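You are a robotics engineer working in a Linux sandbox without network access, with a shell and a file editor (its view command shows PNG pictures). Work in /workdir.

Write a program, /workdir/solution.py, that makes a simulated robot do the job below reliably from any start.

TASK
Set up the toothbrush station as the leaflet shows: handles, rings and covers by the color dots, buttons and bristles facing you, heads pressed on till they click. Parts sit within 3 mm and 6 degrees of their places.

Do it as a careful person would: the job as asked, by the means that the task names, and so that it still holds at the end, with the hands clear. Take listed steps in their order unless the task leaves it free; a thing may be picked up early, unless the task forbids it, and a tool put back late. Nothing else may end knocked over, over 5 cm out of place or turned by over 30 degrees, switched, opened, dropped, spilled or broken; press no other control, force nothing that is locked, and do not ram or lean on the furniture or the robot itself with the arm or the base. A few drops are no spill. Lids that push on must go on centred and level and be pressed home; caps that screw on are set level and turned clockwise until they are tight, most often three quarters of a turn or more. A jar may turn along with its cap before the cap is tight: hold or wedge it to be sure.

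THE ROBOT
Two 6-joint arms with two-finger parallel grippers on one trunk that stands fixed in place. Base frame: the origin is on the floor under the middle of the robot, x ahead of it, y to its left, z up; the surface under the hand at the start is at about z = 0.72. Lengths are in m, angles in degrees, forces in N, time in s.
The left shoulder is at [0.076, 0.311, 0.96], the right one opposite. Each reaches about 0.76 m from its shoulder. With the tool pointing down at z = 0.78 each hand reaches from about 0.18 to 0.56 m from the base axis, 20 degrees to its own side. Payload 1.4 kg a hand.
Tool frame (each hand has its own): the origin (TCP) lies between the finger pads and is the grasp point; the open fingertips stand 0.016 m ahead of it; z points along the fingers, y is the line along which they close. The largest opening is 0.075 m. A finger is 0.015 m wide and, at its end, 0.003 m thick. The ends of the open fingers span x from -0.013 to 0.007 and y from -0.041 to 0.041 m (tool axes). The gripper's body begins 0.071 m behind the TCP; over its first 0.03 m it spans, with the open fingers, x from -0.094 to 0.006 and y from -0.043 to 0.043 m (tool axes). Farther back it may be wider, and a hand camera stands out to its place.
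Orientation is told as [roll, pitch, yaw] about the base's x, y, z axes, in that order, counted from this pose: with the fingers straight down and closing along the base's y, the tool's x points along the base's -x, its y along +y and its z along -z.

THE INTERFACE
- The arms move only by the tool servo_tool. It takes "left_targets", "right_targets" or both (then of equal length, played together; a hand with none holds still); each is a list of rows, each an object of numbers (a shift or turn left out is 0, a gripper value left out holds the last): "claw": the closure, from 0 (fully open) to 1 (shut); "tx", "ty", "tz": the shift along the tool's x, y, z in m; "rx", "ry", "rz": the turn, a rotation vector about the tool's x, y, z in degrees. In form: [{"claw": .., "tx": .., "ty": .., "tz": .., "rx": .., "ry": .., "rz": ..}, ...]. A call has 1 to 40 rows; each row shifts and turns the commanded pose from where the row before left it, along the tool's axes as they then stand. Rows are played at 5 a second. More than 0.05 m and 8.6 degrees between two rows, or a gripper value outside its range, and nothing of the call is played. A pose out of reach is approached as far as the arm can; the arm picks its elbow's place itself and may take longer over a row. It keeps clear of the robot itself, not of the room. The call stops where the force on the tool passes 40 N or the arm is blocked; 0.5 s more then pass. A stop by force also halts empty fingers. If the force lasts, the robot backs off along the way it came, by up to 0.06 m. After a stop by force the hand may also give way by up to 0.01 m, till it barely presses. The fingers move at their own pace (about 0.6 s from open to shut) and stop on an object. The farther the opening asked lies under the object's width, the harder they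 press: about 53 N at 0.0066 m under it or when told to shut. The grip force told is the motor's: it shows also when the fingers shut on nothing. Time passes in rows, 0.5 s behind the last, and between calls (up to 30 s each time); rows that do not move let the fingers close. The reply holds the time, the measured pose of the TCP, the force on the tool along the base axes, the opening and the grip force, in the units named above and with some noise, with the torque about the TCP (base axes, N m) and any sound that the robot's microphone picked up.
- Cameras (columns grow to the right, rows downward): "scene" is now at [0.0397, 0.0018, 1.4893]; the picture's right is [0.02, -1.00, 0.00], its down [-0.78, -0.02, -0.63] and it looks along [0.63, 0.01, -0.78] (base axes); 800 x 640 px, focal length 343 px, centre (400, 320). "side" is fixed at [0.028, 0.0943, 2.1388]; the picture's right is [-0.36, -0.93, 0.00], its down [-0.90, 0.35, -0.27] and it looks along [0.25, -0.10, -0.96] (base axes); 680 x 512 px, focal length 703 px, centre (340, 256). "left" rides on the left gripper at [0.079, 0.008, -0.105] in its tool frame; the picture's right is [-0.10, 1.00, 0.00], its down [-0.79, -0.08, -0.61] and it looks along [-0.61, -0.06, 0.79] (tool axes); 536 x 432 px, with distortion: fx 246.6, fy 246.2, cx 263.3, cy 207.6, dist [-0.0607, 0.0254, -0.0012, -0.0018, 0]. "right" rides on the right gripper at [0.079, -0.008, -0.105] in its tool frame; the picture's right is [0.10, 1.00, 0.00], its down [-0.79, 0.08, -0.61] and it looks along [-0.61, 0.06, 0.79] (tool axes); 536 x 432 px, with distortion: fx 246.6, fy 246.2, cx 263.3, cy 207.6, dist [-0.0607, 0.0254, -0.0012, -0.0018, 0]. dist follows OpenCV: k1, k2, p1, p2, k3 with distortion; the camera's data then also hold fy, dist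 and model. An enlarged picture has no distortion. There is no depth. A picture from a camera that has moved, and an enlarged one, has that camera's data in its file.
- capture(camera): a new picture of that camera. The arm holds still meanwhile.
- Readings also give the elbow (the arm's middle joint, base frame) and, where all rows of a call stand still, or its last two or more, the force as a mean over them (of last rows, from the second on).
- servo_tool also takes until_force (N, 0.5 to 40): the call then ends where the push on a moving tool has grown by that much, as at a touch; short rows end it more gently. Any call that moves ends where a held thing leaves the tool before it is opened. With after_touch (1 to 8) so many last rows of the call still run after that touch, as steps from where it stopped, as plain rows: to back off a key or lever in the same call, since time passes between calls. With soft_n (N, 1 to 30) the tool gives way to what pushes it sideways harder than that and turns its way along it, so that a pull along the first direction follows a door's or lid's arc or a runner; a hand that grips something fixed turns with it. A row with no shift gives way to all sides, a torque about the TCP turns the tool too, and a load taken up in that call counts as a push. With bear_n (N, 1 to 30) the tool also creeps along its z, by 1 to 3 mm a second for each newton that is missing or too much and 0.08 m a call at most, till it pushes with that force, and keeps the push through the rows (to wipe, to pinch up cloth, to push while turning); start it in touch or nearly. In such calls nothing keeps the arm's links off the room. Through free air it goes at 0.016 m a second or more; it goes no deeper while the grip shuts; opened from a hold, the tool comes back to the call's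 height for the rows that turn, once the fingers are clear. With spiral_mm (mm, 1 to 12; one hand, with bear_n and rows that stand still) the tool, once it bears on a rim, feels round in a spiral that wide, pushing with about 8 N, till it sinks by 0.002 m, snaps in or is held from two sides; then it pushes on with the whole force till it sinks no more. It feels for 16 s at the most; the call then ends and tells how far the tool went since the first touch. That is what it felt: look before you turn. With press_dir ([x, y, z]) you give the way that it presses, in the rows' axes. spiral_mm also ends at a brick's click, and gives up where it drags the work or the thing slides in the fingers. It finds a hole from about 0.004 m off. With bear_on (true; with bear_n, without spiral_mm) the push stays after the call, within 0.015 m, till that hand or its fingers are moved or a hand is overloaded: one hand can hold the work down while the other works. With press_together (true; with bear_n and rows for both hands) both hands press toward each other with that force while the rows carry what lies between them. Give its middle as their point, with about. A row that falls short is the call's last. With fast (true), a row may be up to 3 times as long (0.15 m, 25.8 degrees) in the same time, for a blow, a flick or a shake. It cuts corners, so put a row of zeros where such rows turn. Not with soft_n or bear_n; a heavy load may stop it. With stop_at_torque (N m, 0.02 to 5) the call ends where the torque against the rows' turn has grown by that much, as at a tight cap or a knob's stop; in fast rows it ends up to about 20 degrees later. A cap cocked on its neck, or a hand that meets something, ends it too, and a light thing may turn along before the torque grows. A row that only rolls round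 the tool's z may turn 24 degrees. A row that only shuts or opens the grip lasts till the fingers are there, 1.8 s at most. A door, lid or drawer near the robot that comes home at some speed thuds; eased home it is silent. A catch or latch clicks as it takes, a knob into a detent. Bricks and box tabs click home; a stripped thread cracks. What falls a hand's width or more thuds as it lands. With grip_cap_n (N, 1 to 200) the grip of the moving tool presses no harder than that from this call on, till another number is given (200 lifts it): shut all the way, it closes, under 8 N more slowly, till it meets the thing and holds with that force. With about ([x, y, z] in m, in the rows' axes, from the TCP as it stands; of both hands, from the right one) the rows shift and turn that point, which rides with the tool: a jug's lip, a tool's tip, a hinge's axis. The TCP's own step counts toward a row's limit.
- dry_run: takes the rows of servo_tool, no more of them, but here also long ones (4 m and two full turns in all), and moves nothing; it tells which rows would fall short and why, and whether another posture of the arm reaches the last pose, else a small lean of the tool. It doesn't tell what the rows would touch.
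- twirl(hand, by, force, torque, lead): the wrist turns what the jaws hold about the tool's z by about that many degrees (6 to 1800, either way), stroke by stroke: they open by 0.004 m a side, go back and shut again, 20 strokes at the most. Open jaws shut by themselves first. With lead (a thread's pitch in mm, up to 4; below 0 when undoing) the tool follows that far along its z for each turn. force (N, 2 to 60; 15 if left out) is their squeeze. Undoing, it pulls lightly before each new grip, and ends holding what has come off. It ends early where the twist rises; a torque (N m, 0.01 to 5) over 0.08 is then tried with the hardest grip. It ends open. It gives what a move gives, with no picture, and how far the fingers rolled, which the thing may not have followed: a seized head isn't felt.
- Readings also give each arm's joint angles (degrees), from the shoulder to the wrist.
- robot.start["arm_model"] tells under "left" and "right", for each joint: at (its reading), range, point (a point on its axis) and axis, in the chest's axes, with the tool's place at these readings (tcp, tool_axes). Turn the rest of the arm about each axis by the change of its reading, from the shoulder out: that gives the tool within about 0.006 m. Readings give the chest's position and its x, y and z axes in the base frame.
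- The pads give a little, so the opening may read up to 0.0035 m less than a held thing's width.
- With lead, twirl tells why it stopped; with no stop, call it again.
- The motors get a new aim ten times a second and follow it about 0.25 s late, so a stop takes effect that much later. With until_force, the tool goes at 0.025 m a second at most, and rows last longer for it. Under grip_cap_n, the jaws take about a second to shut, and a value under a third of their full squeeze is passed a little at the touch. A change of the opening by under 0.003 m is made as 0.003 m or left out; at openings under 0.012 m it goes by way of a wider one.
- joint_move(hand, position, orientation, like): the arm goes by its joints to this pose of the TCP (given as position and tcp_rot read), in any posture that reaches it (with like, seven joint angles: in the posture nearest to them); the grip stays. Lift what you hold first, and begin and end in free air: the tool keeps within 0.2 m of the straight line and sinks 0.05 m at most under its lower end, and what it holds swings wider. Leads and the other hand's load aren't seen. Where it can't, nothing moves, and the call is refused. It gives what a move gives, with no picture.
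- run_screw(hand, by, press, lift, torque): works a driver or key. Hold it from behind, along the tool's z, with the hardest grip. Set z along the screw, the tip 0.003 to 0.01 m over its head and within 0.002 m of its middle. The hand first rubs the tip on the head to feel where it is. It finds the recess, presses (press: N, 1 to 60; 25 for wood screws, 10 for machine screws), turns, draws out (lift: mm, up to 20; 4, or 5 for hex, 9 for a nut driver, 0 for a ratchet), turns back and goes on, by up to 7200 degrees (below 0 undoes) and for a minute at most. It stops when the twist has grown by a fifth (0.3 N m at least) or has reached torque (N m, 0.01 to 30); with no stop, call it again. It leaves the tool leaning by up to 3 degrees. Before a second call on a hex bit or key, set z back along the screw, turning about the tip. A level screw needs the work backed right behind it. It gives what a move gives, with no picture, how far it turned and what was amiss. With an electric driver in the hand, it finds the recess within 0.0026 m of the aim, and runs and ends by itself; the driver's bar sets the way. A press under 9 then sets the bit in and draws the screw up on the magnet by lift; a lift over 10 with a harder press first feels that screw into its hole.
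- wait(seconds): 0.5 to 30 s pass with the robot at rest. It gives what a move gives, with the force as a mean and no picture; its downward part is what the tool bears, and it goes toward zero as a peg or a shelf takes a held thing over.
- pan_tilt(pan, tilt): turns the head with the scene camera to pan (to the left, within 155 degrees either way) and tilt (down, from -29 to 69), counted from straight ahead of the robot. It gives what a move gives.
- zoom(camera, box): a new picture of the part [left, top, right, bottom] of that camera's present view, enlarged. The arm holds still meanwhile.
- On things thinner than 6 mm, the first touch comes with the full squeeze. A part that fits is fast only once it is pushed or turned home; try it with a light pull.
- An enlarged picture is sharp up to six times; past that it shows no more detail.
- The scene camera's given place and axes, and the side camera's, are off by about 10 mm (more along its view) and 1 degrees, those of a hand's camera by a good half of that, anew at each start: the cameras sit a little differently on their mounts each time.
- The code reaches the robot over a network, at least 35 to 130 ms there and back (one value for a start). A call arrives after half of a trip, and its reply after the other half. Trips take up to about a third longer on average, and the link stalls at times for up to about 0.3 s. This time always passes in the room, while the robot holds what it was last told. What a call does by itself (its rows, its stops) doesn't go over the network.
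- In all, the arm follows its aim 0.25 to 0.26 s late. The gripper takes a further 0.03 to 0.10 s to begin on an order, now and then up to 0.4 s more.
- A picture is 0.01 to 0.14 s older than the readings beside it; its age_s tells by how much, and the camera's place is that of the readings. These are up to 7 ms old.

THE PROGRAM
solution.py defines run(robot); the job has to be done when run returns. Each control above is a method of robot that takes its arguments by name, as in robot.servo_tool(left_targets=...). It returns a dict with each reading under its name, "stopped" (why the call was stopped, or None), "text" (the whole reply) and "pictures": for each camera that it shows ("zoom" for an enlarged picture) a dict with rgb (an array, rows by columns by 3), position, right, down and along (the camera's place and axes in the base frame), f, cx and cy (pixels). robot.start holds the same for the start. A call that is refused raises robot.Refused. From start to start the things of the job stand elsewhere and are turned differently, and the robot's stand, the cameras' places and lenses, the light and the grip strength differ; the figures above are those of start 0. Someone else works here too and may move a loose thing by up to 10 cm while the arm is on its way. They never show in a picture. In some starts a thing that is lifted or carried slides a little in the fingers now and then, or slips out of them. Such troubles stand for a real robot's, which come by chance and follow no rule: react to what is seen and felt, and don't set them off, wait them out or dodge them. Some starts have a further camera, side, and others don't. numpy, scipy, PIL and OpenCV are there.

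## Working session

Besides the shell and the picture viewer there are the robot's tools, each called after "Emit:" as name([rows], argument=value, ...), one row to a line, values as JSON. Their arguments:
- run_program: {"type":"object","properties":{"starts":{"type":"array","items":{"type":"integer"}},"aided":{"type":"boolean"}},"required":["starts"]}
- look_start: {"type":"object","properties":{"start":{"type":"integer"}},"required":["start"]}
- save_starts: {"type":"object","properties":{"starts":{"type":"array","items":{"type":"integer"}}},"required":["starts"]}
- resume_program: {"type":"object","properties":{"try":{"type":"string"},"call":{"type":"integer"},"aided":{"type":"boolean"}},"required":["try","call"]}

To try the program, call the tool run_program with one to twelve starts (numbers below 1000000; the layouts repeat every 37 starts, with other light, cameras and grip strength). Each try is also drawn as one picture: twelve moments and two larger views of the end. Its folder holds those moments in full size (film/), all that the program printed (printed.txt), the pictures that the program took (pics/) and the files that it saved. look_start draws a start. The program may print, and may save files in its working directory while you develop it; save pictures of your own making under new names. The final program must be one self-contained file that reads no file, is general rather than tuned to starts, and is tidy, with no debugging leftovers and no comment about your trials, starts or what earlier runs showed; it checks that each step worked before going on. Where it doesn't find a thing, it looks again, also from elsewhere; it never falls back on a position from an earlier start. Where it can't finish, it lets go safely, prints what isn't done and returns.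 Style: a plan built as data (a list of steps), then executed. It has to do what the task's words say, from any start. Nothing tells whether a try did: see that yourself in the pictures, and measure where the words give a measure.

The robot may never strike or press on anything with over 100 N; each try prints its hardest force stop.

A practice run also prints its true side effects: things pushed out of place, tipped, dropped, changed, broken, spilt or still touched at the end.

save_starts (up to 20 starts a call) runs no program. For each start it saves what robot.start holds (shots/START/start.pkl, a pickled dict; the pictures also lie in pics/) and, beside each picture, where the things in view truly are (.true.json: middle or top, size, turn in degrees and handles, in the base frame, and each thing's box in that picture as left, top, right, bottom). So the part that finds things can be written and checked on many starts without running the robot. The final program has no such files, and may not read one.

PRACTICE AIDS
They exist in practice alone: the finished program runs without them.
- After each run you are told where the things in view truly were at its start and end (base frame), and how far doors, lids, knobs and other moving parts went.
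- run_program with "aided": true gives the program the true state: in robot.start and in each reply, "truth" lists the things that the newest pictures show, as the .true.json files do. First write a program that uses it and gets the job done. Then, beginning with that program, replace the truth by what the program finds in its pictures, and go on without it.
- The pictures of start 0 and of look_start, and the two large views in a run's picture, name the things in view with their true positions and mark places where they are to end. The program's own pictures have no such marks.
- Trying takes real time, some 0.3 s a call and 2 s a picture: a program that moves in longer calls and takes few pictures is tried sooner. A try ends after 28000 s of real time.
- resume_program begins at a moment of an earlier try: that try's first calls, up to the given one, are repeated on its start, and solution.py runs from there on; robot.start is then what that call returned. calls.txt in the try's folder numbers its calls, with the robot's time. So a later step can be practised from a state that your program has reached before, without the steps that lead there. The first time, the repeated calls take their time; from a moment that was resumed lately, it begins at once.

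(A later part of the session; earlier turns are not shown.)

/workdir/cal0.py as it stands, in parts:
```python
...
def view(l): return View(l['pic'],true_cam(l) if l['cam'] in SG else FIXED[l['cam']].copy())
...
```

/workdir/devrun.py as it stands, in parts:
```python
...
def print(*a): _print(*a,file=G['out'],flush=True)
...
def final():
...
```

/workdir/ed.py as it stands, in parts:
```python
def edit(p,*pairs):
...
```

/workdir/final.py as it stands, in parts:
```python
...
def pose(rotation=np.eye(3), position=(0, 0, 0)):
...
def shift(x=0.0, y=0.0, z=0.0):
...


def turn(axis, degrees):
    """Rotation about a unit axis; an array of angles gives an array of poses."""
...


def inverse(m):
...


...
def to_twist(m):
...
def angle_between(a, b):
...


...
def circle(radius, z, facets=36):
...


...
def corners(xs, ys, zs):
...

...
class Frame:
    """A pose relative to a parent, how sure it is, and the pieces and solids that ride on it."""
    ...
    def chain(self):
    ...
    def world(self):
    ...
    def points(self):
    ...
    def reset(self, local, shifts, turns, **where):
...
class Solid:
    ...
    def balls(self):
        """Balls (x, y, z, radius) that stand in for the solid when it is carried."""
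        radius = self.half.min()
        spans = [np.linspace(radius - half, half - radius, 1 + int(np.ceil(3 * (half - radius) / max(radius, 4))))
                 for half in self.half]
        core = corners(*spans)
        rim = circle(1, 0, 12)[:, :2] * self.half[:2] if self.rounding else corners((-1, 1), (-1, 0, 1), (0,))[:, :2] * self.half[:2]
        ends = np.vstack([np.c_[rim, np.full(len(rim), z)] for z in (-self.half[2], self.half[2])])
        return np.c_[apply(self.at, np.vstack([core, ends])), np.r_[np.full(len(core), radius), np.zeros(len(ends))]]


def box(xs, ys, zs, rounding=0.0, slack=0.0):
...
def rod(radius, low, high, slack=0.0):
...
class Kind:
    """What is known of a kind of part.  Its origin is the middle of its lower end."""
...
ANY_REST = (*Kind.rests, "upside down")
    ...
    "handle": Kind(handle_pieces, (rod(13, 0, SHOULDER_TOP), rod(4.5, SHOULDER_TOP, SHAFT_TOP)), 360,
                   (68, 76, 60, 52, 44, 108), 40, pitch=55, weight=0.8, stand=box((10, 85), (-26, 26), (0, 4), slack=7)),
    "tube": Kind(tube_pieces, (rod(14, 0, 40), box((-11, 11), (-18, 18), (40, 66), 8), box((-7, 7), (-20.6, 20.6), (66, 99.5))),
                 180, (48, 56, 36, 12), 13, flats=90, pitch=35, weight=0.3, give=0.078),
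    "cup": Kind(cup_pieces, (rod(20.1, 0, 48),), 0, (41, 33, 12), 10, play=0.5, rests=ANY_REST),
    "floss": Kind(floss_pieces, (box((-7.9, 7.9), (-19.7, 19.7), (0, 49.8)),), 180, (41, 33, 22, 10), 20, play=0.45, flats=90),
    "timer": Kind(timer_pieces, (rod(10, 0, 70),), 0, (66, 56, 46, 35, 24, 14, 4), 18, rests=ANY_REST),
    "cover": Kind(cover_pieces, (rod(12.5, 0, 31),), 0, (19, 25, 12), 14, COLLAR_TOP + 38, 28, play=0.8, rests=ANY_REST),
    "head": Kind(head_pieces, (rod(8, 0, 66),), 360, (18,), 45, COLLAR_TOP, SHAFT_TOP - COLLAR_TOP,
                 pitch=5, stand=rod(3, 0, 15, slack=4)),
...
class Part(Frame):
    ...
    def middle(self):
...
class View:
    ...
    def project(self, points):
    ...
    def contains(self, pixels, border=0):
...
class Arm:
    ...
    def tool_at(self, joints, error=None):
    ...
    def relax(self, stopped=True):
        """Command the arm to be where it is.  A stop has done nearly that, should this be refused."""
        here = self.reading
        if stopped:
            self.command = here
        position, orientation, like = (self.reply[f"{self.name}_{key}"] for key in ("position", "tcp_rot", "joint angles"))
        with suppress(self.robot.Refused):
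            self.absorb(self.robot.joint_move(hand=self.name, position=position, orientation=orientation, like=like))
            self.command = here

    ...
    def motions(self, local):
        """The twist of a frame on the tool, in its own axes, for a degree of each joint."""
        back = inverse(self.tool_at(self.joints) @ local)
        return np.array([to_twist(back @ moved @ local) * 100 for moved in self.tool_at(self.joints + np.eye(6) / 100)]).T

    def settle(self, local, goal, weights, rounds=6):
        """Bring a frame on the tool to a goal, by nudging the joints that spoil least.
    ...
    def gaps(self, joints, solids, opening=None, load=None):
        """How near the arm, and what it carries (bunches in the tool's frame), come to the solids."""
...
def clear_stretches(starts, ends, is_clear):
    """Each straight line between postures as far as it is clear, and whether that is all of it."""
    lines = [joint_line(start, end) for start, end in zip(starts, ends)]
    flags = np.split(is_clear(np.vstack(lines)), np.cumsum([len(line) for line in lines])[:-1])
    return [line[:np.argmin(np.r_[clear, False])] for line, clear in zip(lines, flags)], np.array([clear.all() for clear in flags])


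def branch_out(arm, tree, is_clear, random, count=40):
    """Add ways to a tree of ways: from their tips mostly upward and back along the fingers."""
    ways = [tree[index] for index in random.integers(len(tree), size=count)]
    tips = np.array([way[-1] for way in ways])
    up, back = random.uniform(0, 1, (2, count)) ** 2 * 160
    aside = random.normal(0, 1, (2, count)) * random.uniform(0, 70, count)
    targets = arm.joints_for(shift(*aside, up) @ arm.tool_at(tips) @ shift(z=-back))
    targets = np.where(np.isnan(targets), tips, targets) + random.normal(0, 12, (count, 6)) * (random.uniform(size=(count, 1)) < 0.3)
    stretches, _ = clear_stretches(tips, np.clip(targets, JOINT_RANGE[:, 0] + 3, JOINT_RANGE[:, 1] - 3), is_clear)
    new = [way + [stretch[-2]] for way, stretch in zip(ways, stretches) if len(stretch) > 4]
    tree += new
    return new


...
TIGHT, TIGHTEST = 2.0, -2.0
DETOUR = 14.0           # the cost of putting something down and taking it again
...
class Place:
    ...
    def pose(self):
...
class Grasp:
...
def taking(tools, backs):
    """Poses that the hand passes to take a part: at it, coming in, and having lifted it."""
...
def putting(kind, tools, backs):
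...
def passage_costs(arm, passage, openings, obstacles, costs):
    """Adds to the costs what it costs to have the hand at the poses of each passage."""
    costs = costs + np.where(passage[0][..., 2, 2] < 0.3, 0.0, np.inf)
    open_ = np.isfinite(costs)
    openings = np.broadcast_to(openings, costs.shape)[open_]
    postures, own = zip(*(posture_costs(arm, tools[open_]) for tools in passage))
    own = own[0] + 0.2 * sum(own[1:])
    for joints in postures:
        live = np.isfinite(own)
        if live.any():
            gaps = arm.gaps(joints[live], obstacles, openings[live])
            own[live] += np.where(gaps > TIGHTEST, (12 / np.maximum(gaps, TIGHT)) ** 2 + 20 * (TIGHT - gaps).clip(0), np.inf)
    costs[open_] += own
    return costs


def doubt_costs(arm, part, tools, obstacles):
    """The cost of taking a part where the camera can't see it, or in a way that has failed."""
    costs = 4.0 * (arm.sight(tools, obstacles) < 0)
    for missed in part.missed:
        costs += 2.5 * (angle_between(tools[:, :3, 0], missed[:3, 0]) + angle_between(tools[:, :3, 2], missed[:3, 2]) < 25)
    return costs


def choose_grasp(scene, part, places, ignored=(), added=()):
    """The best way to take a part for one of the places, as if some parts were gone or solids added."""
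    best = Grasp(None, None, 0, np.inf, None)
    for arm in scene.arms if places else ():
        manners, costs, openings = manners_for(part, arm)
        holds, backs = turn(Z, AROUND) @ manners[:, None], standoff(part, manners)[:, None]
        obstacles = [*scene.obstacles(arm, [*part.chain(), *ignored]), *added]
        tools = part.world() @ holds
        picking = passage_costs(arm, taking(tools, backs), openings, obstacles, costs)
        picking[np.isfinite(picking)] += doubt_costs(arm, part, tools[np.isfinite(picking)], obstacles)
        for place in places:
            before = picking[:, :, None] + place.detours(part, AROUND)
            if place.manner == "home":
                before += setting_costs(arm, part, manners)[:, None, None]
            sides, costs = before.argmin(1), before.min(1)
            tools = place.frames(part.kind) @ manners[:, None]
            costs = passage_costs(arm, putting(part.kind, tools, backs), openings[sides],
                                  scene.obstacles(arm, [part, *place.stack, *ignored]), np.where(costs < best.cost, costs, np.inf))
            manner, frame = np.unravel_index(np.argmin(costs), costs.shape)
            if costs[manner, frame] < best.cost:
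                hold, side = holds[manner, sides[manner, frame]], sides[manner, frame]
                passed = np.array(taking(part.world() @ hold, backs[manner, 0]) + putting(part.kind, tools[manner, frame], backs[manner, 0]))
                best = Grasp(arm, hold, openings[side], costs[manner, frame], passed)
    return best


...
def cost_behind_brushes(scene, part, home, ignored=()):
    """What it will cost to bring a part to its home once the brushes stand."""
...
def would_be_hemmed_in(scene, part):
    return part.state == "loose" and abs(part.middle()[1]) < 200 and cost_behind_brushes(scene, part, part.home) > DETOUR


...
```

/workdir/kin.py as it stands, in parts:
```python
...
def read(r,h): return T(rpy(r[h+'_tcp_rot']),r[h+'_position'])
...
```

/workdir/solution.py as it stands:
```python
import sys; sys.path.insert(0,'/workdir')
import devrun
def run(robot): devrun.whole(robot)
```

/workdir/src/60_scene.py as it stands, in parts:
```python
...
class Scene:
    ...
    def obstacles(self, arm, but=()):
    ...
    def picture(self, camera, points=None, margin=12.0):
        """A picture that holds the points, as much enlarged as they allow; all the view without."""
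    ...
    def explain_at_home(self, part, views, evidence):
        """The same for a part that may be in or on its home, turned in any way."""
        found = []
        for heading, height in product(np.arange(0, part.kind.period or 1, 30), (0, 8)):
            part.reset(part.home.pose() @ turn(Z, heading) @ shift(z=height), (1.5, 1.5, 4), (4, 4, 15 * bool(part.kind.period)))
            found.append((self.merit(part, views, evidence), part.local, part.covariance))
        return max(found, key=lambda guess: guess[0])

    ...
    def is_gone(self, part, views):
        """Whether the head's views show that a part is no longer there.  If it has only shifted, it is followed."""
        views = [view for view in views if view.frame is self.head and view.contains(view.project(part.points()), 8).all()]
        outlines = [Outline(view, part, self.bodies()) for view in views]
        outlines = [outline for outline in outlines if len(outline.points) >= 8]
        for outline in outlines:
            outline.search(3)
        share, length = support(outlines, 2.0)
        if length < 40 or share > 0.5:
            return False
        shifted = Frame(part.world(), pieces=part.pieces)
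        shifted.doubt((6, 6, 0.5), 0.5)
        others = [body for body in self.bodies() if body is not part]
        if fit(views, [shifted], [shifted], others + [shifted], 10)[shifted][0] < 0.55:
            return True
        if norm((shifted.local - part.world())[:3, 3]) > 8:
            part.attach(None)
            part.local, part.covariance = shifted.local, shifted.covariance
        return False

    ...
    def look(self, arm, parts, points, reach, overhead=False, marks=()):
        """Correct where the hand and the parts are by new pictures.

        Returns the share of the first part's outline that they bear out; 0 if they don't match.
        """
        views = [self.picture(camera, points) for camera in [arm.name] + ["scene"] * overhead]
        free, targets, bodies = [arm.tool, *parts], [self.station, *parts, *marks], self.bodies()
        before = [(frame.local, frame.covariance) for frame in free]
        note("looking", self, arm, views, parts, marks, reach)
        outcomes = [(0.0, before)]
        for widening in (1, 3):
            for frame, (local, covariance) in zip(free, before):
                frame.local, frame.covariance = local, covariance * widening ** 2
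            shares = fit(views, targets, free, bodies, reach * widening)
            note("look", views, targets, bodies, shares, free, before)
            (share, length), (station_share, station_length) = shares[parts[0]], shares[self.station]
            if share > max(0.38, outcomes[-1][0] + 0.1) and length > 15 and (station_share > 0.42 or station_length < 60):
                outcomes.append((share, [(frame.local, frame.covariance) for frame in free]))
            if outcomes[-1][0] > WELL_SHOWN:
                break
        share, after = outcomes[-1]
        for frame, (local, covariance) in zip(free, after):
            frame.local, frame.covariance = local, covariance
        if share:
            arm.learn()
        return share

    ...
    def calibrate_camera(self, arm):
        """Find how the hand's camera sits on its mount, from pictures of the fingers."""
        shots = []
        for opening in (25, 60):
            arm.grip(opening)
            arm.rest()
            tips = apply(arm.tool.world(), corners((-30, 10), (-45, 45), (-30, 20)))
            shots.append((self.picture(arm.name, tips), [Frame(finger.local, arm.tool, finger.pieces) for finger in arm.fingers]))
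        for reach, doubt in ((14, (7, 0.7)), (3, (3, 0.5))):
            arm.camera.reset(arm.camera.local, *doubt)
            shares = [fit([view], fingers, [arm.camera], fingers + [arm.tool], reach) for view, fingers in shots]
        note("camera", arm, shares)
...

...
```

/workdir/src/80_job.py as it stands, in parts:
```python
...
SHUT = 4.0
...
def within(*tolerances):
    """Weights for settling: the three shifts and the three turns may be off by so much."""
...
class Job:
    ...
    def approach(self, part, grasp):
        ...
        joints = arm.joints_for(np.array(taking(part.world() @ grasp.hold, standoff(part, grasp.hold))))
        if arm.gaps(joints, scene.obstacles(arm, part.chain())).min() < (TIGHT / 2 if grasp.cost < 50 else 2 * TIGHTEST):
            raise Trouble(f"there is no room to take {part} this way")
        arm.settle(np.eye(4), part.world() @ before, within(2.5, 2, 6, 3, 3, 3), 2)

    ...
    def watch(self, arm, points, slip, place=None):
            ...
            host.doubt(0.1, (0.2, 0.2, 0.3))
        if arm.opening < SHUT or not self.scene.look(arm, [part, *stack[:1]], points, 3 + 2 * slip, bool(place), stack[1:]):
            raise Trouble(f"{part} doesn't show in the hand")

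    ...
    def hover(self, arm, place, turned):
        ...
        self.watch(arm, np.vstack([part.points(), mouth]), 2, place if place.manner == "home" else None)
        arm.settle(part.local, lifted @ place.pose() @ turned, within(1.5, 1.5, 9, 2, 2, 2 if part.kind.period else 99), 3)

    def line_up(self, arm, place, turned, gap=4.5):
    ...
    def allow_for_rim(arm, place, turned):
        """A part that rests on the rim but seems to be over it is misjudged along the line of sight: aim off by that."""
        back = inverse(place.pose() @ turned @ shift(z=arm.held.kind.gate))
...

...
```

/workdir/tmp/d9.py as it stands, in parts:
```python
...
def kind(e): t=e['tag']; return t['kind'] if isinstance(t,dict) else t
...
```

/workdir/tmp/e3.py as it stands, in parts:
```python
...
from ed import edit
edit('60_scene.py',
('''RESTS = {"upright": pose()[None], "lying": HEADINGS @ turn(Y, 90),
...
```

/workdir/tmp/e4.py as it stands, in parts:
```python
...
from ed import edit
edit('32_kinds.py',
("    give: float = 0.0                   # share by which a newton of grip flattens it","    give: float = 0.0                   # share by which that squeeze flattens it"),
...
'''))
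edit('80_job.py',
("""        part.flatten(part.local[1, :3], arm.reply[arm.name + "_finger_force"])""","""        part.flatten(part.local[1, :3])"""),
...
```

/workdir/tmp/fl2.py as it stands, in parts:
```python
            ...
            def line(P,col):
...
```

```bash
cd /workdir; cp -r src tmp/src_before_tidy; python - <<'EOF'
from ed import edit
edit('25_solids.py',('''        rim = circle(1, 0, 12)[:, :2] * self.half[:2] if self.rounding else corners((-1, 1), (-1, 0, 1), (0,))[:, :2] * self.half[:2]
''','''        rim = (circle(1, 0, 12) if self.rounding else corners((-1, 1), (-1, 0, 1), (0,)))[:, :2] * self.half[:2]
'''))
edit('32_kinds.py',
('''                   (68, 76, 60, 52, 44, 108), 40, pitch=55, weight=0.8, stand=box((10, 85), (-26, 26), (0, 4), slack=7)),
    "tube": Kind(tube_pieces, (rod(14, 0, 40), box((-11, 11), (-18, 18), (40, 66), 8), box((-7, 7), (-20.6, 20.6), (66, 99.5))),
''','''                   (68, 76, 60, 52, 44, 108), 40, pitch=55, weight=0.8,
                   stand=box((10, 85), (-26, 26), (0, 4), slack=7)),
    "tube": Kind(tube_pieces,
                 (rod(14, 0, 40), box((-11, 11), (-18, 18), (40, 66), 8), box((-7, 7), (-20.6, 20.6), (66, 99.5))),
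'''),
('''180, (41, 33, 22, 10), 20, play=0.45, flats=90),''','''180, (41, 33, 22, 10), 20,
                  play=0.45, flats=90),'''),
('''COLLAR_TOP + 38, 28, play=0.8, rests=ANY_REST),''','''COLLAR_TOP + 38, 28,
                  play=0.8, rests=ANY_REST),'''))
edit('50_arm.py',
('''        position, orientation, like = (self.reply[f"{self.name}_{key}"] for key in ("position", "tcp_rot", "joint angles"))
''','''        keys = ("position", "tcp_rot", "joint angles")
        position, orientation, like = (self.reply[f"{self.name}_{key}"] for key in keys)
'''),
('''        back = inverse(self.tool_at(self.joints) @ local)
        return np.array([to_twist(back @ moved @ local) * 100 for moved in self.tool_at(self.joints + np.eye(6) / 100)]).T
''','''        back, moved = inverse(self.tool_at(self.joints) @ local), self.tool_at(self.joints + np.eye(6) / 100)
        return np.array([to_twist(back @ tool @ local) * 100 for tool in moved]).T
'''))
edit('55_routes.py',
('''    return [line[:np.argmin(np.r_[clear, False])] for line, clear in zip(lines, flags)], np.array([clear.all() for clear in flags])
''','''    stretches = [line[:np.argmin(np.r_[clear, False])] for line, clear in zip(lines, flags)]
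    return stretches, np.array([clear.all() for clear in flags])
'''),
('''    targets = np.where(np.isnan(targets), tips, targets) + random.normal(0, 12, (count, 6)) * (random.uniform(size=(count, 1)) < 0.3)
''','''    targets = np.where(np.isnan(targets), tips, targets)
    targets += random.normal(0, 12, (count, 6)) * (random.uniform(size=(count, 1)) < 0.3)
'''))
edit('60_scene.py',
('''            part.reset(part.home.pose() @ turn(Z, heading) @ shift(z=height), (1.5, 1.5, 4), (4, 4, 15 * bool(part.kind.period)))
''','''            guess = part.home.pose() @ turn(Z, heading) @ shift(z=height)
            part.reset(guess, (1.5, 1.5, 4), (4, 4, 15 * bool(part.kind.period)))
'''),
('''        found = []
        for evidence in evidences:
            found += [(*self.explain_at_home(part, views, evidence), part) for part in alike if part.touched and part.home]
''','''        found, handled = [], [part for part in alike if part.touched and part.home]
        for evidence in evidences:
            found += [(*self.explain_at_home(part, views, evidence), part) for part in handled]
'''),
('''        views = [view for view in views if view.frame is self.head and view.contains(view.project(part.points()), 8).all()]
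''','''        views = [view for view in views
                 if view.frame is self.head and view.contains(view.project(part.points()), 8).all()]
'''),
('''            if share > max(0.38, outcomes[-1][0] + 0.1) and length > 15 and (station_share > 0.42 or station_length < 60):
''','''            station_agrees = station_share > 0.42 or station_length < 60
            if share > max(0.38, outcomes[-1][0] + 0.1) and length > 15 and station_agrees:
'''),
('''            shots.append((self.picture(arm.name, tips), [Frame(finger.local, arm.tool, finger.pieces) for finger in arm.fingers]))
''','''            fingers = [Frame(finger.local, arm.tool, finger.pieces) for finger in arm.fingers]
            shots.append((self.picture(arm.name, tips), fingers))
'''))
edit('70_grasps.py',
('''            own[live] += np.where(gaps > TIGHTEST, (12 / np.maximum(gaps, TIGHT)) ** 2 + 20 * (TIGHT - gaps).clip(0), np.inf)
''','''            nearness = (12 / np.maximum(gaps, TIGHT)) ** 2 + 20 * (TIGHT - gaps).clip(0)
            own[live] += np.where(gaps > TIGHTEST, nearness, np.inf)
'''),
('''        costs += 2.5 * (angle_between(tools[:, :3, 0], missed[:3, 0]) + angle_between(tools[:, :3, 2], missed[:3, 2]) < 25)
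''','''        apart = angle_between(tools[:, :3, 0], missed[:3, 0]) + angle_between(tools[:, :3, 2], missed[:3, 2])
        costs += 2.5 * (apart < 25)
'''),
('''            costs = passage_costs(arm, putting(part.kind, tools, backs), openings[sides],
                                  scene.obstacles(arm, [part, *place.stack, *ignored]), np.where(costs < best.cost, costs, np.inf))
''','''            costs = passage_costs(arm, putting(part.kind, tools, backs), openings[sides],
                                  scene.obstacles(arm, [part, *place.stack, *ignored]),
                                  np.where(costs < best.cost, costs, np.inf))
'''),
('''                hold, side = holds[manner, sides[manner, frame]], sides[manner, frame]
                passed = np.array(taking(part.world() @ hold, backs[manner, 0]) + putting(part.kind, tools[manner, frame], backs[manner, 0]))
                best = Grasp(arm, hold, openings[side], costs[manner, frame], passed)
''','''                side, back = sides[manner, frame], backs[manner, 0]
                hold = holds[manner, side]
                passed = taking(part.world() @ hold, back) + putting(part.kind, tools[manner, frame], back)
                best = Grasp(arm, hold, openings[side], costs[manner, frame], np.array(passed))
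'''),
('''    return part.state == "loose" and abs(part.middle()[1]) < 200 and cost_behind_brushes(scene, part, part.home) > DETOUR
''','''    near_station = part.state == "loose" and abs(part.middle()[1]) < 200
    return near_station and cost_behind_brushes(scene, part, part.home) > DETOUR
'''))
edit('80_job.py',
('''        if arm.gaps(joints, scene.obstacles(arm, part.chain())).min() < (TIGHT / 2 if grasp.cost < 50 else 2 * TIGHTEST):
''','''        room = arm.gaps(joints, scene.obstacles(arm, part.chain())).min()
        if room < (TIGHT / 2 if grasp.cost < 50 else 2 * TIGHTEST):
'''),
('''        if arm.opening < SHUT or not self.scene.look(arm, [part, *stack[:1]], points, 3 + 2 * slip, bool(place), stack[1:]):
''','''        reach = 3 + 2 * slip
        if arm.opening < SHUT or not self.scene.look(arm, [part, *stack[:1]], points, reach, bool(place), stack[1:]):
'''),
('''        arm.settle(part.local, lifted @ place.pose() @ turned, within(1.5, 1.5, 9, 2, 2, 2 if part.kind.period else 99), 3)
''','''        weights = within(1.5, 1.5, 9, 2, 2, 2 if part.kind.period else 99)
        arm.settle(part.local, lifted @ place.pose() @ turned, weights, 3)
'''),
('''"""A part that rests on the rim but seems to be over it is misjudged along the line of sight: aim off by that."""''',
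 '''"""A part that rests on the rim but seems to be over it is misjudged along the line of sight: aim off."""'''))
EOF
python build.py; awk 'length>120' final.py; wc final.py; cat src/35_colour.py src/40_fitting.py src/45_seeking.py; sed -n 80,140p src/30_shapes.py
```

```text
  2472  14188 119904 final.py
# ---------------------------------------------------------------- colours

# Hue, its half width, and the ranges of saturation and brightness under neutral light.
PALETTE = {
    "blue": (212, 13, 0.37, 2, 25, 999), "green": (125, 26, 0.27, 2, 25, 999),
    "pink": (341, 16, 0.22, 0.55, 25, 999), "yellow": (50, 9, 0.52, 2, 25, 999),
    "purple": (279, 38, 0.20, 2, 25, 999), "red": (5, 10, 0.51, 2, 25, 999),
    "teal": (169, 17, 0.37, 2, 20, 999), "orange": (25, 10, 0.53, 2, 25, 999),
    "white": (0, 999, -1, 0.155, 68, 999), "ivory": (0, 999, -1, 0.155, 68, 999),
    "steel": (0, 999, -1, 0.17, 35, 999),
    "bristle": (204, 17, 0.04, 0.58, 40, 999), "sand": (43, 10, 0.33, 0.54, 40, 999),
    "dark": (0, 999, -1, 0.24, -99, 92), "hole": (0, 999, -1, 2, -99, 135),
    "dot": (0, 999, 0.2, 2, 40, 999), "mat": (172, 24, 0.11, 0.33, 25, 175),
    "wood": (36, 11, 0.18, 0.47, 60, 999), "paper": (0, 999, -1, 0.2, 100, 999),
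}
COLOURS = list(PALETTE)
BRUSH_COLOURS = COLOURS[:4]
COLOUR_TABLE = np.array(list(PALETTE.values()), np.float32)
MAT_TINT = np.array([0.87, 1.08, 1.05])


def balanced(image, gains):
    """The image under channel gains, such that what was overexposed stays so."""
    return np.minimum(image * (gains / gains.min()), 255)


def membership(colours, kinds, shade=0.0, sheen=0.0):
    """How well RGB values (rows, columns, 3) fit the palette entries of their rows or cells.

    Glare shifts the hue of colours, and light from the wooden table warms neutral ones.
    In full shade, they may be as dark as they like; with sheen, they may be paler and further off.
    """
    hue, saturation, value = np.moveaxis(cv2.cvtColor(np.maximum(colours, 1), cv2.COLOR_RGB2HSV), -1, 0)
    middle, width, pale, vivid, dim, bright = np.moveaxis(COLOUR_TABLE[kinds], -1, 0)
    glare = np.clip((value - 246) / 8, 0, 1)
    warmth = (width > 180) * np.clip(2 - abs(wrap(hue - 32)) / 20, 0, 1)
    saturation = saturation * (1 - 0.45 * warmth) * value / (value + 12 * shade)
    dim = dim - shade * (dim + 15).clip(0)
    margins = [(width + 15 * glare + 20 * sheen - abs(wrap(hue - middle))) / 7,
               (saturation - pale * (1 - 0.4 * sheen) + 0.08 * glare) / 0.08,
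               (vivid + 0.1 * sheen - saturation) / 0.08, (value - dim) / 30, (bright - value) / 40]
    return np.clip(0.5 + np.min(margins, 0), 0, 1)


def unlikeness(colours, kinds):
    """How far RGB values lie from their palette entries in the plane of hue and saturation."""
    hue, saturation, value = np.moveaxis(cv2.cvtColor(np.maximum(colours, 1), cv2.COLOR_RGB2HSV), -1, 0)
    middle, width, pale, *_ = np.moveaxis(COLOUR_TABLE[kinds], -1, 0)
    typical = (width < 180) * (pale + 0.25) * np.exp(1j * np.radians(middle))
    return abs(saturation * value / (value + 10) * np.exp(1j * np.radians(hue)) - typical)


# ---------------------------------------------------------------- fitting outlines

class View:
    """An undistorted picture and the frame of the camera that took it."""

    def __init__(self, image, focal, centre, frame):
        self.image, self.focal, self.centre, self.frame = image, focal, np.asarray(centre), frame
        self.size = np.array(image.shape[1::-1])

    def local(self, points):
        return apply(inverse(self.frame.world()), points)

    def pixels(self, local):
        return self.focal * local[..., :2] / np.maximum(local[..., 2:], 1e-3) + self.centre

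    def project(self, points):
        return self.pixels(self.local(points))

    def rays(self, pixels):
        flat = (np.asarray(pixels, float) - self.centre) / self.focal
        return unit(np.concatenate([flat, np.ones_like(flat[..., :1])], -1)) @ self.frame.world()[:3, :3].T

    def on_level(self, pixels, z):
        eye, rays = self.frame.world()[:3, 3], self.rays(pixels)
        return eye + rays * (z - eye[2]) / rays[..., 2:]

    def contains(self, pixels, border=0):
        return ((pixels >= border) & (pixels <= self.size - 1 - border)).all(-1)

    def sample(self, pixels):
        return cv2.remap(self.image, pixels.astype(np.float32), None, cv2.INTER_CUBIC,
                         borderMode=cv2.BORDER_REPLICATE)

    def shade(self, local):
        """How deep points lie in the shadow between the fingers, if this is a hand's view."""
        away = norm(apply(self.frame.local, local) - (-15, 0, -40))
        return np.clip((70 - away) / 35, 0, 1) * (self.frame.parent is not None)


def first_hits(view, pixels, bodies):
    """Distance to, and colour of, the nearest modelled surface behind each pixel."""
    depth, colour = np.full(len(pixels), np.inf), np.full(len(pixels), -1)
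    eye, rays = view.frame.world()[:3, 3], view.rays(pixels)
    for body in bodies:
        world = body.world()
        own_eye, own_rays = apply(inverse(world), eye), rays @ world[:3, :3]
        for piece in body.pieces:
            if piece.shows(own_eye):
                entry = piece.entry(own_eye, own_rays)
                colour[entry < depth] = COLOURS.index(piece.colour)
                depth = np.minimum(depth, entry)
    return depth, colour


class Outline:
    """Points on the visible outline of a body in a view, and the edges found near them."""

    SPACING = 5.0
    STEP_ASIDE = 0.7
    SHEEN_DEPTH = 1.8

    def __init__(self, view, body, bodies):
        self.view, self.body = view, body
        to_view = inverse(view.frame.world()) @ body.world()
        eye = inverse(to_view)[:3, 3]
        found = [self.along(piece, eye) for piece in body.pieces if piece.edges and piece.shows(eye)]
        points, outward, inside, spacing = (np.concatenate(column) for column in zip(*found))
        local = apply(to_view, points)
        pixels = view.pixels(local)
        keep = np.flatnonzero((local[:, 2] > 15) & view.contains(pixels, 4))
        normals = unit((outward[keep] @ to_view[:3, :3].T)[:, :2])
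        aside = normals * np.maximum(self.STEP_ASIDE * view.focal / local[keep, 2:], 1.7)
        depth, colour = first_hits(view, np.vstack([pixels[keep] - aside, pixels[keep] + aside]), bodies)
        depth, colour, distance = depth.reshape(2, -1), colour.reshape(2, -1), norm(local[keep])
        seen = (colour[0] == inside[keep]) & (colour[1] != inside[keep])
        seen &= (depth[0] > distance - 14) & (depth[1] > distance - 4)
        keep = keep[seen]
        self.points, self.pixels, self.normals = points[keep], pixels[keep], normals[seen]
        self.inside, self.spacing = inside[keep], spacing[keep]
        self.scale, self.shade = view.focal / local[keep, 2], view.shade(local[keep])

    def along(self, piece, eye):
        start = piece.points[piece.rim(eye)]
        end = np.roll(start, -1, 0)
        a, b = unit(start - eye), unit(end - eye)
        arc = np.r_[0, np.cumsum(norm(b - a))]
        distance = norm(piece.centre - eye)
        step = max(self.SPACING / self.view.focal, 0.6 / distance, arc[-1] / 160)
        count = int(arc[-1] / step) + 4
        at = np.interp((np.arange(count) + 0.5) * arc[-1] / count, arc, np.arange(len(arc)))
        side, share = at.astype(int), (at % 1)[:, None]
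        outward = unit(np.cross(a, b))[side]
        outward *= -np.sign(outward @ (piece.points.mean(0) - eye))[:, None]
        return (start[side] + share * (end - start)[side], outward,
                np.full(count, COLOURS.index(piece.colour)), np.full(count, arc[-1] / count * distance))

    def search(self, reach):
        """Rate every place within reach (mm) across the outline as the body's edge."""
        self.reach = max(2.5, reach * np.median(self.scale))
        step = max(0.5, self.reach / 14)
        lag = max(1, round(0.9 / step))
        gap = max(lag, round(2.0 / step))
        depth = max(gap, round(self.SHEEN_DEPTH * np.median(self.scale) / step))
        count = int(self.reach / step) + 1
        across = np.arange(-count - depth, count + gap + 1) * step
        line = self.pixels[:, None] + across[:, None] * self.normals[:, None]
        tangent = (self.normals[:, ::-1] * (0.8, -0.8))[:, None]
        profile = (self.view.sample(line + tangent) + self.view.sample(line - tangent)) / 2
        middle = np.arange(depth, len(across) - gap)
        change = profile[:, middle + lag] - profile[:, middle - lag]
        contrast = norm(change)
        fitting = self.colour_fit(profile, middle - depth, middle - gap, middle + gap)
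        before, peak, after = contrast[:, :-2], contrast[:, 1:-1], contrast[:, 2:]
        is_peak = (peak >= before) & (peak > after) & self.view.contains(line[:, middle[1:-1]], 2)
        nudge = 0.5 * (before - after) / np.minimum(before - 2 * peak + after, -1e-6)
        self.offsets = across[middle[1:-1]] + step * nudge * is_peak
        self.rating = is_peak * fitting[:, 1:-1] * peak ** 2 / (peak ** 2 + 18.0 ** 2) * (peak / 60) ** 0.2
        self.polarity = np.tanh(change[:, 1:-1].sum(-1) / (peak + 1))

    def colour_fit(self, profile, deep, inner, outer):
        """How well the colours on both sides speak for an edge of the body.

        Glossy sides fade to grey at the outline; there it is enough that the colour changes the right way.
        """
        kinds, shade = self.inside[:, None], self.shade[:, None]
        member, unlike = membership(profile, kinds, shade), unlikeness(profile, kinds)
        plain = (0.1 + member[:, inner]) * (1.1 - 0.7 * member[:, outer]) / 1.21
        trend = np.clip((unlike[:, outer] - unlike[:, inner]) / 0.08, 0, 1)
        return np.maximum(plain, trend * (0.15 + 0.55 * membership(profile[:, deep], kinds, shade, 1.0)))

    def best_shift(self):
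        """How far across itself the outline moves under the best shift in the picture."""
        steps = np.linspace(-self.reach, self.reach, 29)
        near = np.exp(-0.5 * ((self.offsets[:, None] - steps[:, None]) / (self.reach / 12)) ** 2)
        rated = (near * self.rating[:, None]).max(-1)
        shifts = np.stack(np.meshgrid(steps, steps), -1).reshape(-1, 2)
        shifts = shifts[norm(shifts) <= self.reach]
        moved = shifts @ self.normals.T
        index = np.rint((moved + self.reach) / (steps[1] - steps[0])).astype(int)
        total = rated[np.arange(len(rated)), index].sum(1) * (1 - 0.15 * norm(shifts) / self.reach)
        return moved[np.argmax(total)]

    def linearise(self, free):
        """How far the outline has moved across itself, and its derivatives by the frames."""
        world = apply(self.body.world(), self.points)
        local = self.view.local(world)
        moved = np.sum((self.view.pixels(local) - self.pixels) * self.normals, 1)
        slope = np.c_[self.normals, -np.sum(self.normals * local[:, :2], 1) / local[:, 2]]
        slope = (slope * self.view.focal / local[:, 2:]) @ self.view.frame.world()[:3, :3].T
        jacobian = np.zeros((len(world), 6 * len(free) + 1))
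        for index, frame in enumerate(free):
            sign = (frame in self.body.chain()) - (frame in self.view.frame.chain())
            if sign:
                at = frame.world()
                own = sign * slope @ at[:3, :3]
                lever = np.radians(np.cross(apply(inverse(at), world), own))
                jacobian[:, 6 * index:6 * index + 6] = np.c_[own, lever]
        return moved, jacobian

    def choose(self, expected, width):
        """The likeliest edge near the expected offsets: its offset, rating and polarity."""
        score = self.rating * np.exp(-0.5 * ((self.offsets - expected[:, None]) / width) ** 2)
        pick = np.arange(len(score)), score.argmax(1)
        return self.offsets[pick], self.rating[pick], self.polarity[pick]

    def noise(self):
        return np.hypot(0.3, 0.1 * self.scale)


def fit(views, targets, free, bodies, reach=4.0):
    """Move the free frames, as far as their doubt allows, till the targets' outlines lie on edges.

    Returns for each target the share of its visible outline that does, and that outline's length.
    """
    start = [frame.local.copy() for frame in free]
    prior = np.zeros((6 * len(free) + 1,) * 2)
    prior[-1, -1] = 1 / 0.3 ** 2
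    for index, frame in enumerate(free):
        part = slice(6 * index, 6 * index + 6)
        prior[part, part] = np.linalg.inv(frame.covariance + 1e-6 * np.eye(6))
    state, information, first = np.zeros(len(prior)), prior, True
    while True:
        outlines = [Outline(view, body, bodies) for view in views for body in targets]
        outlines = [outline for outline in outlines if len(outline.points) >= 4]
        for outline in outlines:
            outline.search(reach)
        for narrowing in (0.35, 0.25, 0.18, 0.14):
            information, pull = prior.copy(), -prior @ state
            for outline in outlines:
                moved, jacobian = outline.linearise(free)
                expected = outline.best_shift() if first and reach > 2 else moved
                width = np.maximum(outline.reach * narrowing, 2 * outline.noise())
                offset, rating, polarity = outline.choose(expected, width[:, None])
                jacobian[:, -1] = polarity
                weight = rating / (1 + (2 * (offset - expected) / width) ** 2) ** 2
                weight *= np.minimum(1, outline.spacing / 4) / outline.noise() ** 2
                information += jacobian.T @ (jacobian * weight[:, None])
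                pull += jacobian.T @ (weight * (offset - moved - polarity * state[-1]))
            state += np.linalg.solve(information, pull)
            for index, frame in enumerate(free):
                frame.local = start[index] @ from_twist(state[6 * index:6 * index + 6])
            first = False
        if reach <= 1.0:
            break
        reach = max(1.0, reach / 2.5)
    covariance = np.linalg.inv(information)
    for index, frame in enumerate(free):
        frame.covariance = covariance[6 * index:6 * index + 6, 6 * index:6 * index + 6]
    return {body: support([outline for outline in outlines if outline.body is body]) for body in targets}


def support(outlines, tolerance=0.35):
    """The share of the outlines that lies within the tolerance (mm) of an edge, and their length."""
    good, length = 0.0, 1e-6
    for outline in outlines:
        moved, _ = outline.linearise([])
        slack = np.maximum(1.0, tolerance * outline.scale)
        offset, rating, _ = outline.choose(moved, slack[:, None])
        good += outline.spacing @ ((abs(offset - moved) < slack) * np.minimum(1, rating / 0.3))
        length += outline.spacing.sum()
    return good / length, length


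# ---------------------------------------------------------------- seeking by colour

class Evidence:
    """A coarse copy of a view; it tells where a colour shows that the known bodies don't explain."""

    def __init__(self, view, bodies):
        image = cv2.resize(view.image, None, fx=0.5, fy=0.5, interpolation=cv2.INTER_AREA)
        self.view = View(image, view.focal / 2, (view.centre - 0.5) / 2, view.frame)
        self.depth, self.known = np.full(image.shape[:2], np.inf), np.full(image.shape[:2], -1)
        self.fits, self.explained = {}, np.zeros(image.shape[:2], np.float32)
        for body in bodies:
            self.include(body)

    def render(self, body):
        """The window of the picture around a body, and the body's depth and colour in it."""
        pixels = self.view.project(body.points())
        left, top = np.clip(pixels.min(0), 0, self.view.size - 1).astype(int)
        right, bottom = np.clip(pixels.max(0) + 2, 1, self.view.size).astype(int)
        grid = np.stack(np.meshgrid(np.arange(left, right), np.arange(top, bottom)), -1)
        depth, colour = first_hits(self.view, grid.reshape(-1, 2), [body])
        return np.s_[top:bottom, left:right], depth.reshape(grid.shape[:2]), colour.reshape(grid.shape[:2])

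    def include(self, body):
        window, depth, colour = self.render(body)
        nearer = depth < self.depth[window]
        self.depth[window][nearer], self.known[window][nearer] = depth[nearer], colour[nearer]
        self.explained[window][nearer] = membership(self.view.image[window], colour)[nearer]

    def surplus(self, colour):
        """From 1 where the colour shows unexplained to -1 where what is known shows instead."""
        if colour not in self.fits:
            self.fits[colour] = membership(self.view.image, colour)
        fits = self.fits[colour]
        return fits - np.maximum(self.explained, 0.3 * (1 - fits))

    def match(self, body, reach=0):
        """The body's best shift in the picture, within reach (mm).

        Returns that shift, the area that then speaks for the body, and the area of it in view.
        """
        (rows, columns), depth, colour = self.render(body)
        shown = depth < self.depth[rows, columns] + 10
        if not shown.any():
            return np.zeros(2), 0.0, 0.0
        cell = np.median(depth[shown]) / self.view.focal
        margin = int(reach / cell)
        region = np.s_[rows.start:rows.stop + 2 * margin, columns.start:columns.stop + 2 * margin]
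        scores = sum(cv2.matchTemplate(np.pad(self.surplus(index), margin)[region],
                                       (shown & (colour == index)).astype(np.float32), cv2.TM_CCORR)
                     for index in np.unique(colour[shown]))
        _, score, _, best = cv2.minMaxLoc(scores)
        return np.subtract(best, margin), score * cell ** 2, shown.sum() * cell ** 2

    def align(self, frame, bodies):
        """Move a frame that carries the camera to where the colours of other bodies show best.

        Poses are drawn from its doubt, then ever closer about the best of them.
        """
        view, start, random = self.view, frame.local, np.random.default_rng(0)
        grid = np.linspace(-0.25, 1.25, 70)
        pixels = corners(grid, grid, (0,))[:, :2] * view.size
        depth, colours = first_hits(view, pixels, bodies)
        points = view.frame.world()[:3, 3] + view.rays(pixels[colours >= 0]) * depth[colours >= 0, None]
        kinds, index, counts = np.unique(colours[colours >= 0], return_inverse=True, return_counts=True)
        maps = np.array([cv2.GaussianBlur(self.surplus(kind), (0, 0), 2) for kind in kinds])

        def score(twist):
            frame.local = start @ from_twist(twist)
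            spots = view.project(points)
            column, row = np.clip(spots, 0, view.size - 1).astype(int).T
            weights = view.contains(spots) * (self.known[row, column] < 0) / np.sqrt(counts[index])
            return weights @ maps[index, row, column] / (weights.sum() + 10)

        mean, spread = np.zeros(6), 2 * frame.covariance
        for _ in range(12):
            best = np.array(sorted(random.multivariate_normal(mean, spread, 200), key=score)[-25:])
            mean, spread = best.mean(0), 0.3 * spread + np.cov(best.T)
        frame.local = start @ from_twist(mean)

    def seeds(self, part, count):
        """Pixels around which the part's colours show on the mat, the table or the station, seen from above."""
        ground = np.isin(self.known, [COLOURS.index(name) for name in ("mat", "wood", "white", "dot")])
        ground &= self.view.frame.world()[2, 3] - TABLE_Z > 0.35 * self.depth
        own = {COLOURS.index(piece.colour) for piece in part.pieces if piece.colour not in ("hole", "steel")}
        faint = {COLOURS.index("white"), COLOURS.index("ivory")} - {min(own)}
        shows = ground * np.max([self.surplus(colour) * (0.1 if colour in faint else 1) for colour in own], 0).clip(0)
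        if not ground.any():
            return []
        cell = np.median(self.depth[ground]) / self.view.focal
        size = max(part.kind.height, 20) / cell
        seeds = []
        while len(seeds) < count:
            _, peak, _, seed = cv2.minMaxLoc(cv2.GaussianBlur(shows, (0, 0), size / 5))
            if peak * 2 * np.pi * (size * cell / 5) ** 2 < 25:
                break
            seeds.append(seed)
            cv2.circle(shows, seed, int(0.75 * size), 0, -1)
        return np.array(seeds, float)


FINGER = np.array([[15.6, 5, -5, 0, 2.2], [15.2, 6.1, -7.7, 0, 2.76], [-10.5, 5.8, -27.4, 0.47, 7.57],
                   [-30, 6.3, -46.7, 2.1, 14.9], [-45, 6.4, -67, 2.8, 21], [-54, 6.4, -94, 3, 24],
                   [-70, 6.4, -94, 3, 24]])
WIDEST = 75.0


def finger_pieces(side):
    cuts = [corners((front, back), (side * inner, side * outer), (z,)) for z, front, back, inner, outer in FINGER]
    return [Piece("dark", np.vstack(cuts[:3])), Piece("dark", np.vstack(cuts[2:4])),
            Piece("dark", np.vstack(cuts[3:5]), edges=False), Piece("dark", np.vstack(cuts[4:]), edges=False)]


def finger_balls(side):
    rows, z = [], 14.7
    while z > -68:
        front, back, inner, outer = (np.interp(-z, -FINGER[:, 0], column) for column in FINGER[:, 1:].T)
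        radius, y = (outer - inner) / 2, side * (outer + inner) / 2
        rows.append(ball_row((front - radius, y, z), (back + radius, y, z), radius * 1.1, max(4, radius * 1.1)))
        z -= max(3.5, radius * 1.1)
    return np.vstack(rows)


def link_pieces():
    """Rough hulls of the links and the gripper's body, which hide things from the cameras."""
    def hull(*spans):
        return block("dark", *spans, edges=False)
    return [[], [hull((-42, 42), (-48, 48), (-40, 305))], [hull((-102, 30), (-42, 42), (-30, 280))],
            [hull((-96, 48), (-42, 42), (-36, 110))], [hull((-48, 48), (-36, 36), (-36, 50))], [],
            [hull((-95, 7), (-46, 46), (-100, -62)), hull((-95, -12), (-32, 32), (-170, -100)),
             hull((-14, 72), (-12, 12), (-130, -116)), hull((72, 106), (-22, 22), (-135, -108))]]


def link_balls(side):
    """Balls around the forearm, the wrist, and the gripper's body with its camera, by link."""
    body = [ball_row((x, -35, -79.5), (x, 35, -79.5), 10.5, 12) for x in np.linspace(-86, -2, 8)]
    body += [ball_row((-44, 0, -108), (-44, 0, -165), 31, 15), ball_row((-77, -7, -101), (-77, 7, -101), 18),
             ball_row((-14, 5 * side, -122), (72, 5 * side, -122), 7), [[86, 7 * side, -116, 19]]]
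    wrist = [ball_row((0, 0, 0), (0, 0, 74), 50), ball_row((-45, 0, 68), (-72, 0, 68), 42, 15)]
    return {2: ball_row((-60, 0, 40), (-60, 0, 245), 44), 3: np.vstack(wrist), 6: np.vstack(body)}
```

```bash
cd /workdir; cat > tmp/unused.py <<'EOF'
import ast,re,builtins
src=open('/workdir/final.py').read(); T=ast.parse(src)
words=re.findall(r'\w+',src)
from collections import Counter
cnt=Counter(words)
glob=set(dir(builtins))
for n in T.body:
    if isinstance(n,(ast.FunctionDef,ast.ClassDef)): glob.add(n.name)
    elif isinstance(n,(ast.Import,ast.ImportFrom)): glob|={(a.asname or a.name) for a in n.names}
    else: glob|={x.id for x in ast.walk(n) if isinstance(x,ast.Name) and isinstance(x.ctx,ast.Store)}
print('once:',[g for g in glob-set(dir(builtins)) if cnt[g]<2])
for f in ast.walk(T):
    if isinstance(f,ast.FunctionDef):
        if cnt[f.name]<2 and not f.name.startswith('__'): print('unused def',f.name)
        st={x.id for x in ast.walk(f) if isinstance(x,ast.Name) and isinstance(x.ctx,ast.Store)}|{a.arg for x in ast.walk(f) if isinstance(x,ast.arguments) for a in x.args+([x.vararg] if x.vararg else [])+([x.kwarg] if x.kwarg else [])}|{x.name for x in ast.walk(f) if isinstance(x,(ast.FunctionDef,ast.ExceptHandler)) and x is not f and x.name}
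        ld={x.id for x in ast.walk(f) if isinstance(x,ast.Name) and isinstance(x.ctx,ast.Load)}
        u=st-ld-{'_','self'}
        if u: print(f.name,'unused',u)
        d=ld-st-glob
        if d: print(f.name,'undefined?',d)
attrs={x.attr for x in ast.walk(T) if isinstance(x,ast.Attribute) and isinstance(x.ctx,ast.Store)}-{x.attr for x in ast.walk(T) if isinstance(x,ast.Attribute) and isinstance(x.ctx,ast.Load)}
print('write-only attrs',attrs)
EOF
python tmp/unused.py; grep -n "open(\|import os\|truth\|pickle" final.py; cp final.py solution.py; cp final.py tmp/final_v2.py
```

```text
once: ['run']
lathe undefined? {'facets', 'edges', 'at'}
unused def run
is_clear undefined? {'end_gaps', 'gaps', 'ends', 'wanted'}
with_sequel undefined? {'home', 'part', 'scene'}
score undefined? {'counts', 'frame', 'view', 'index', 'self', 'maps', 'points', 'start'}
write-only attrs set()
```

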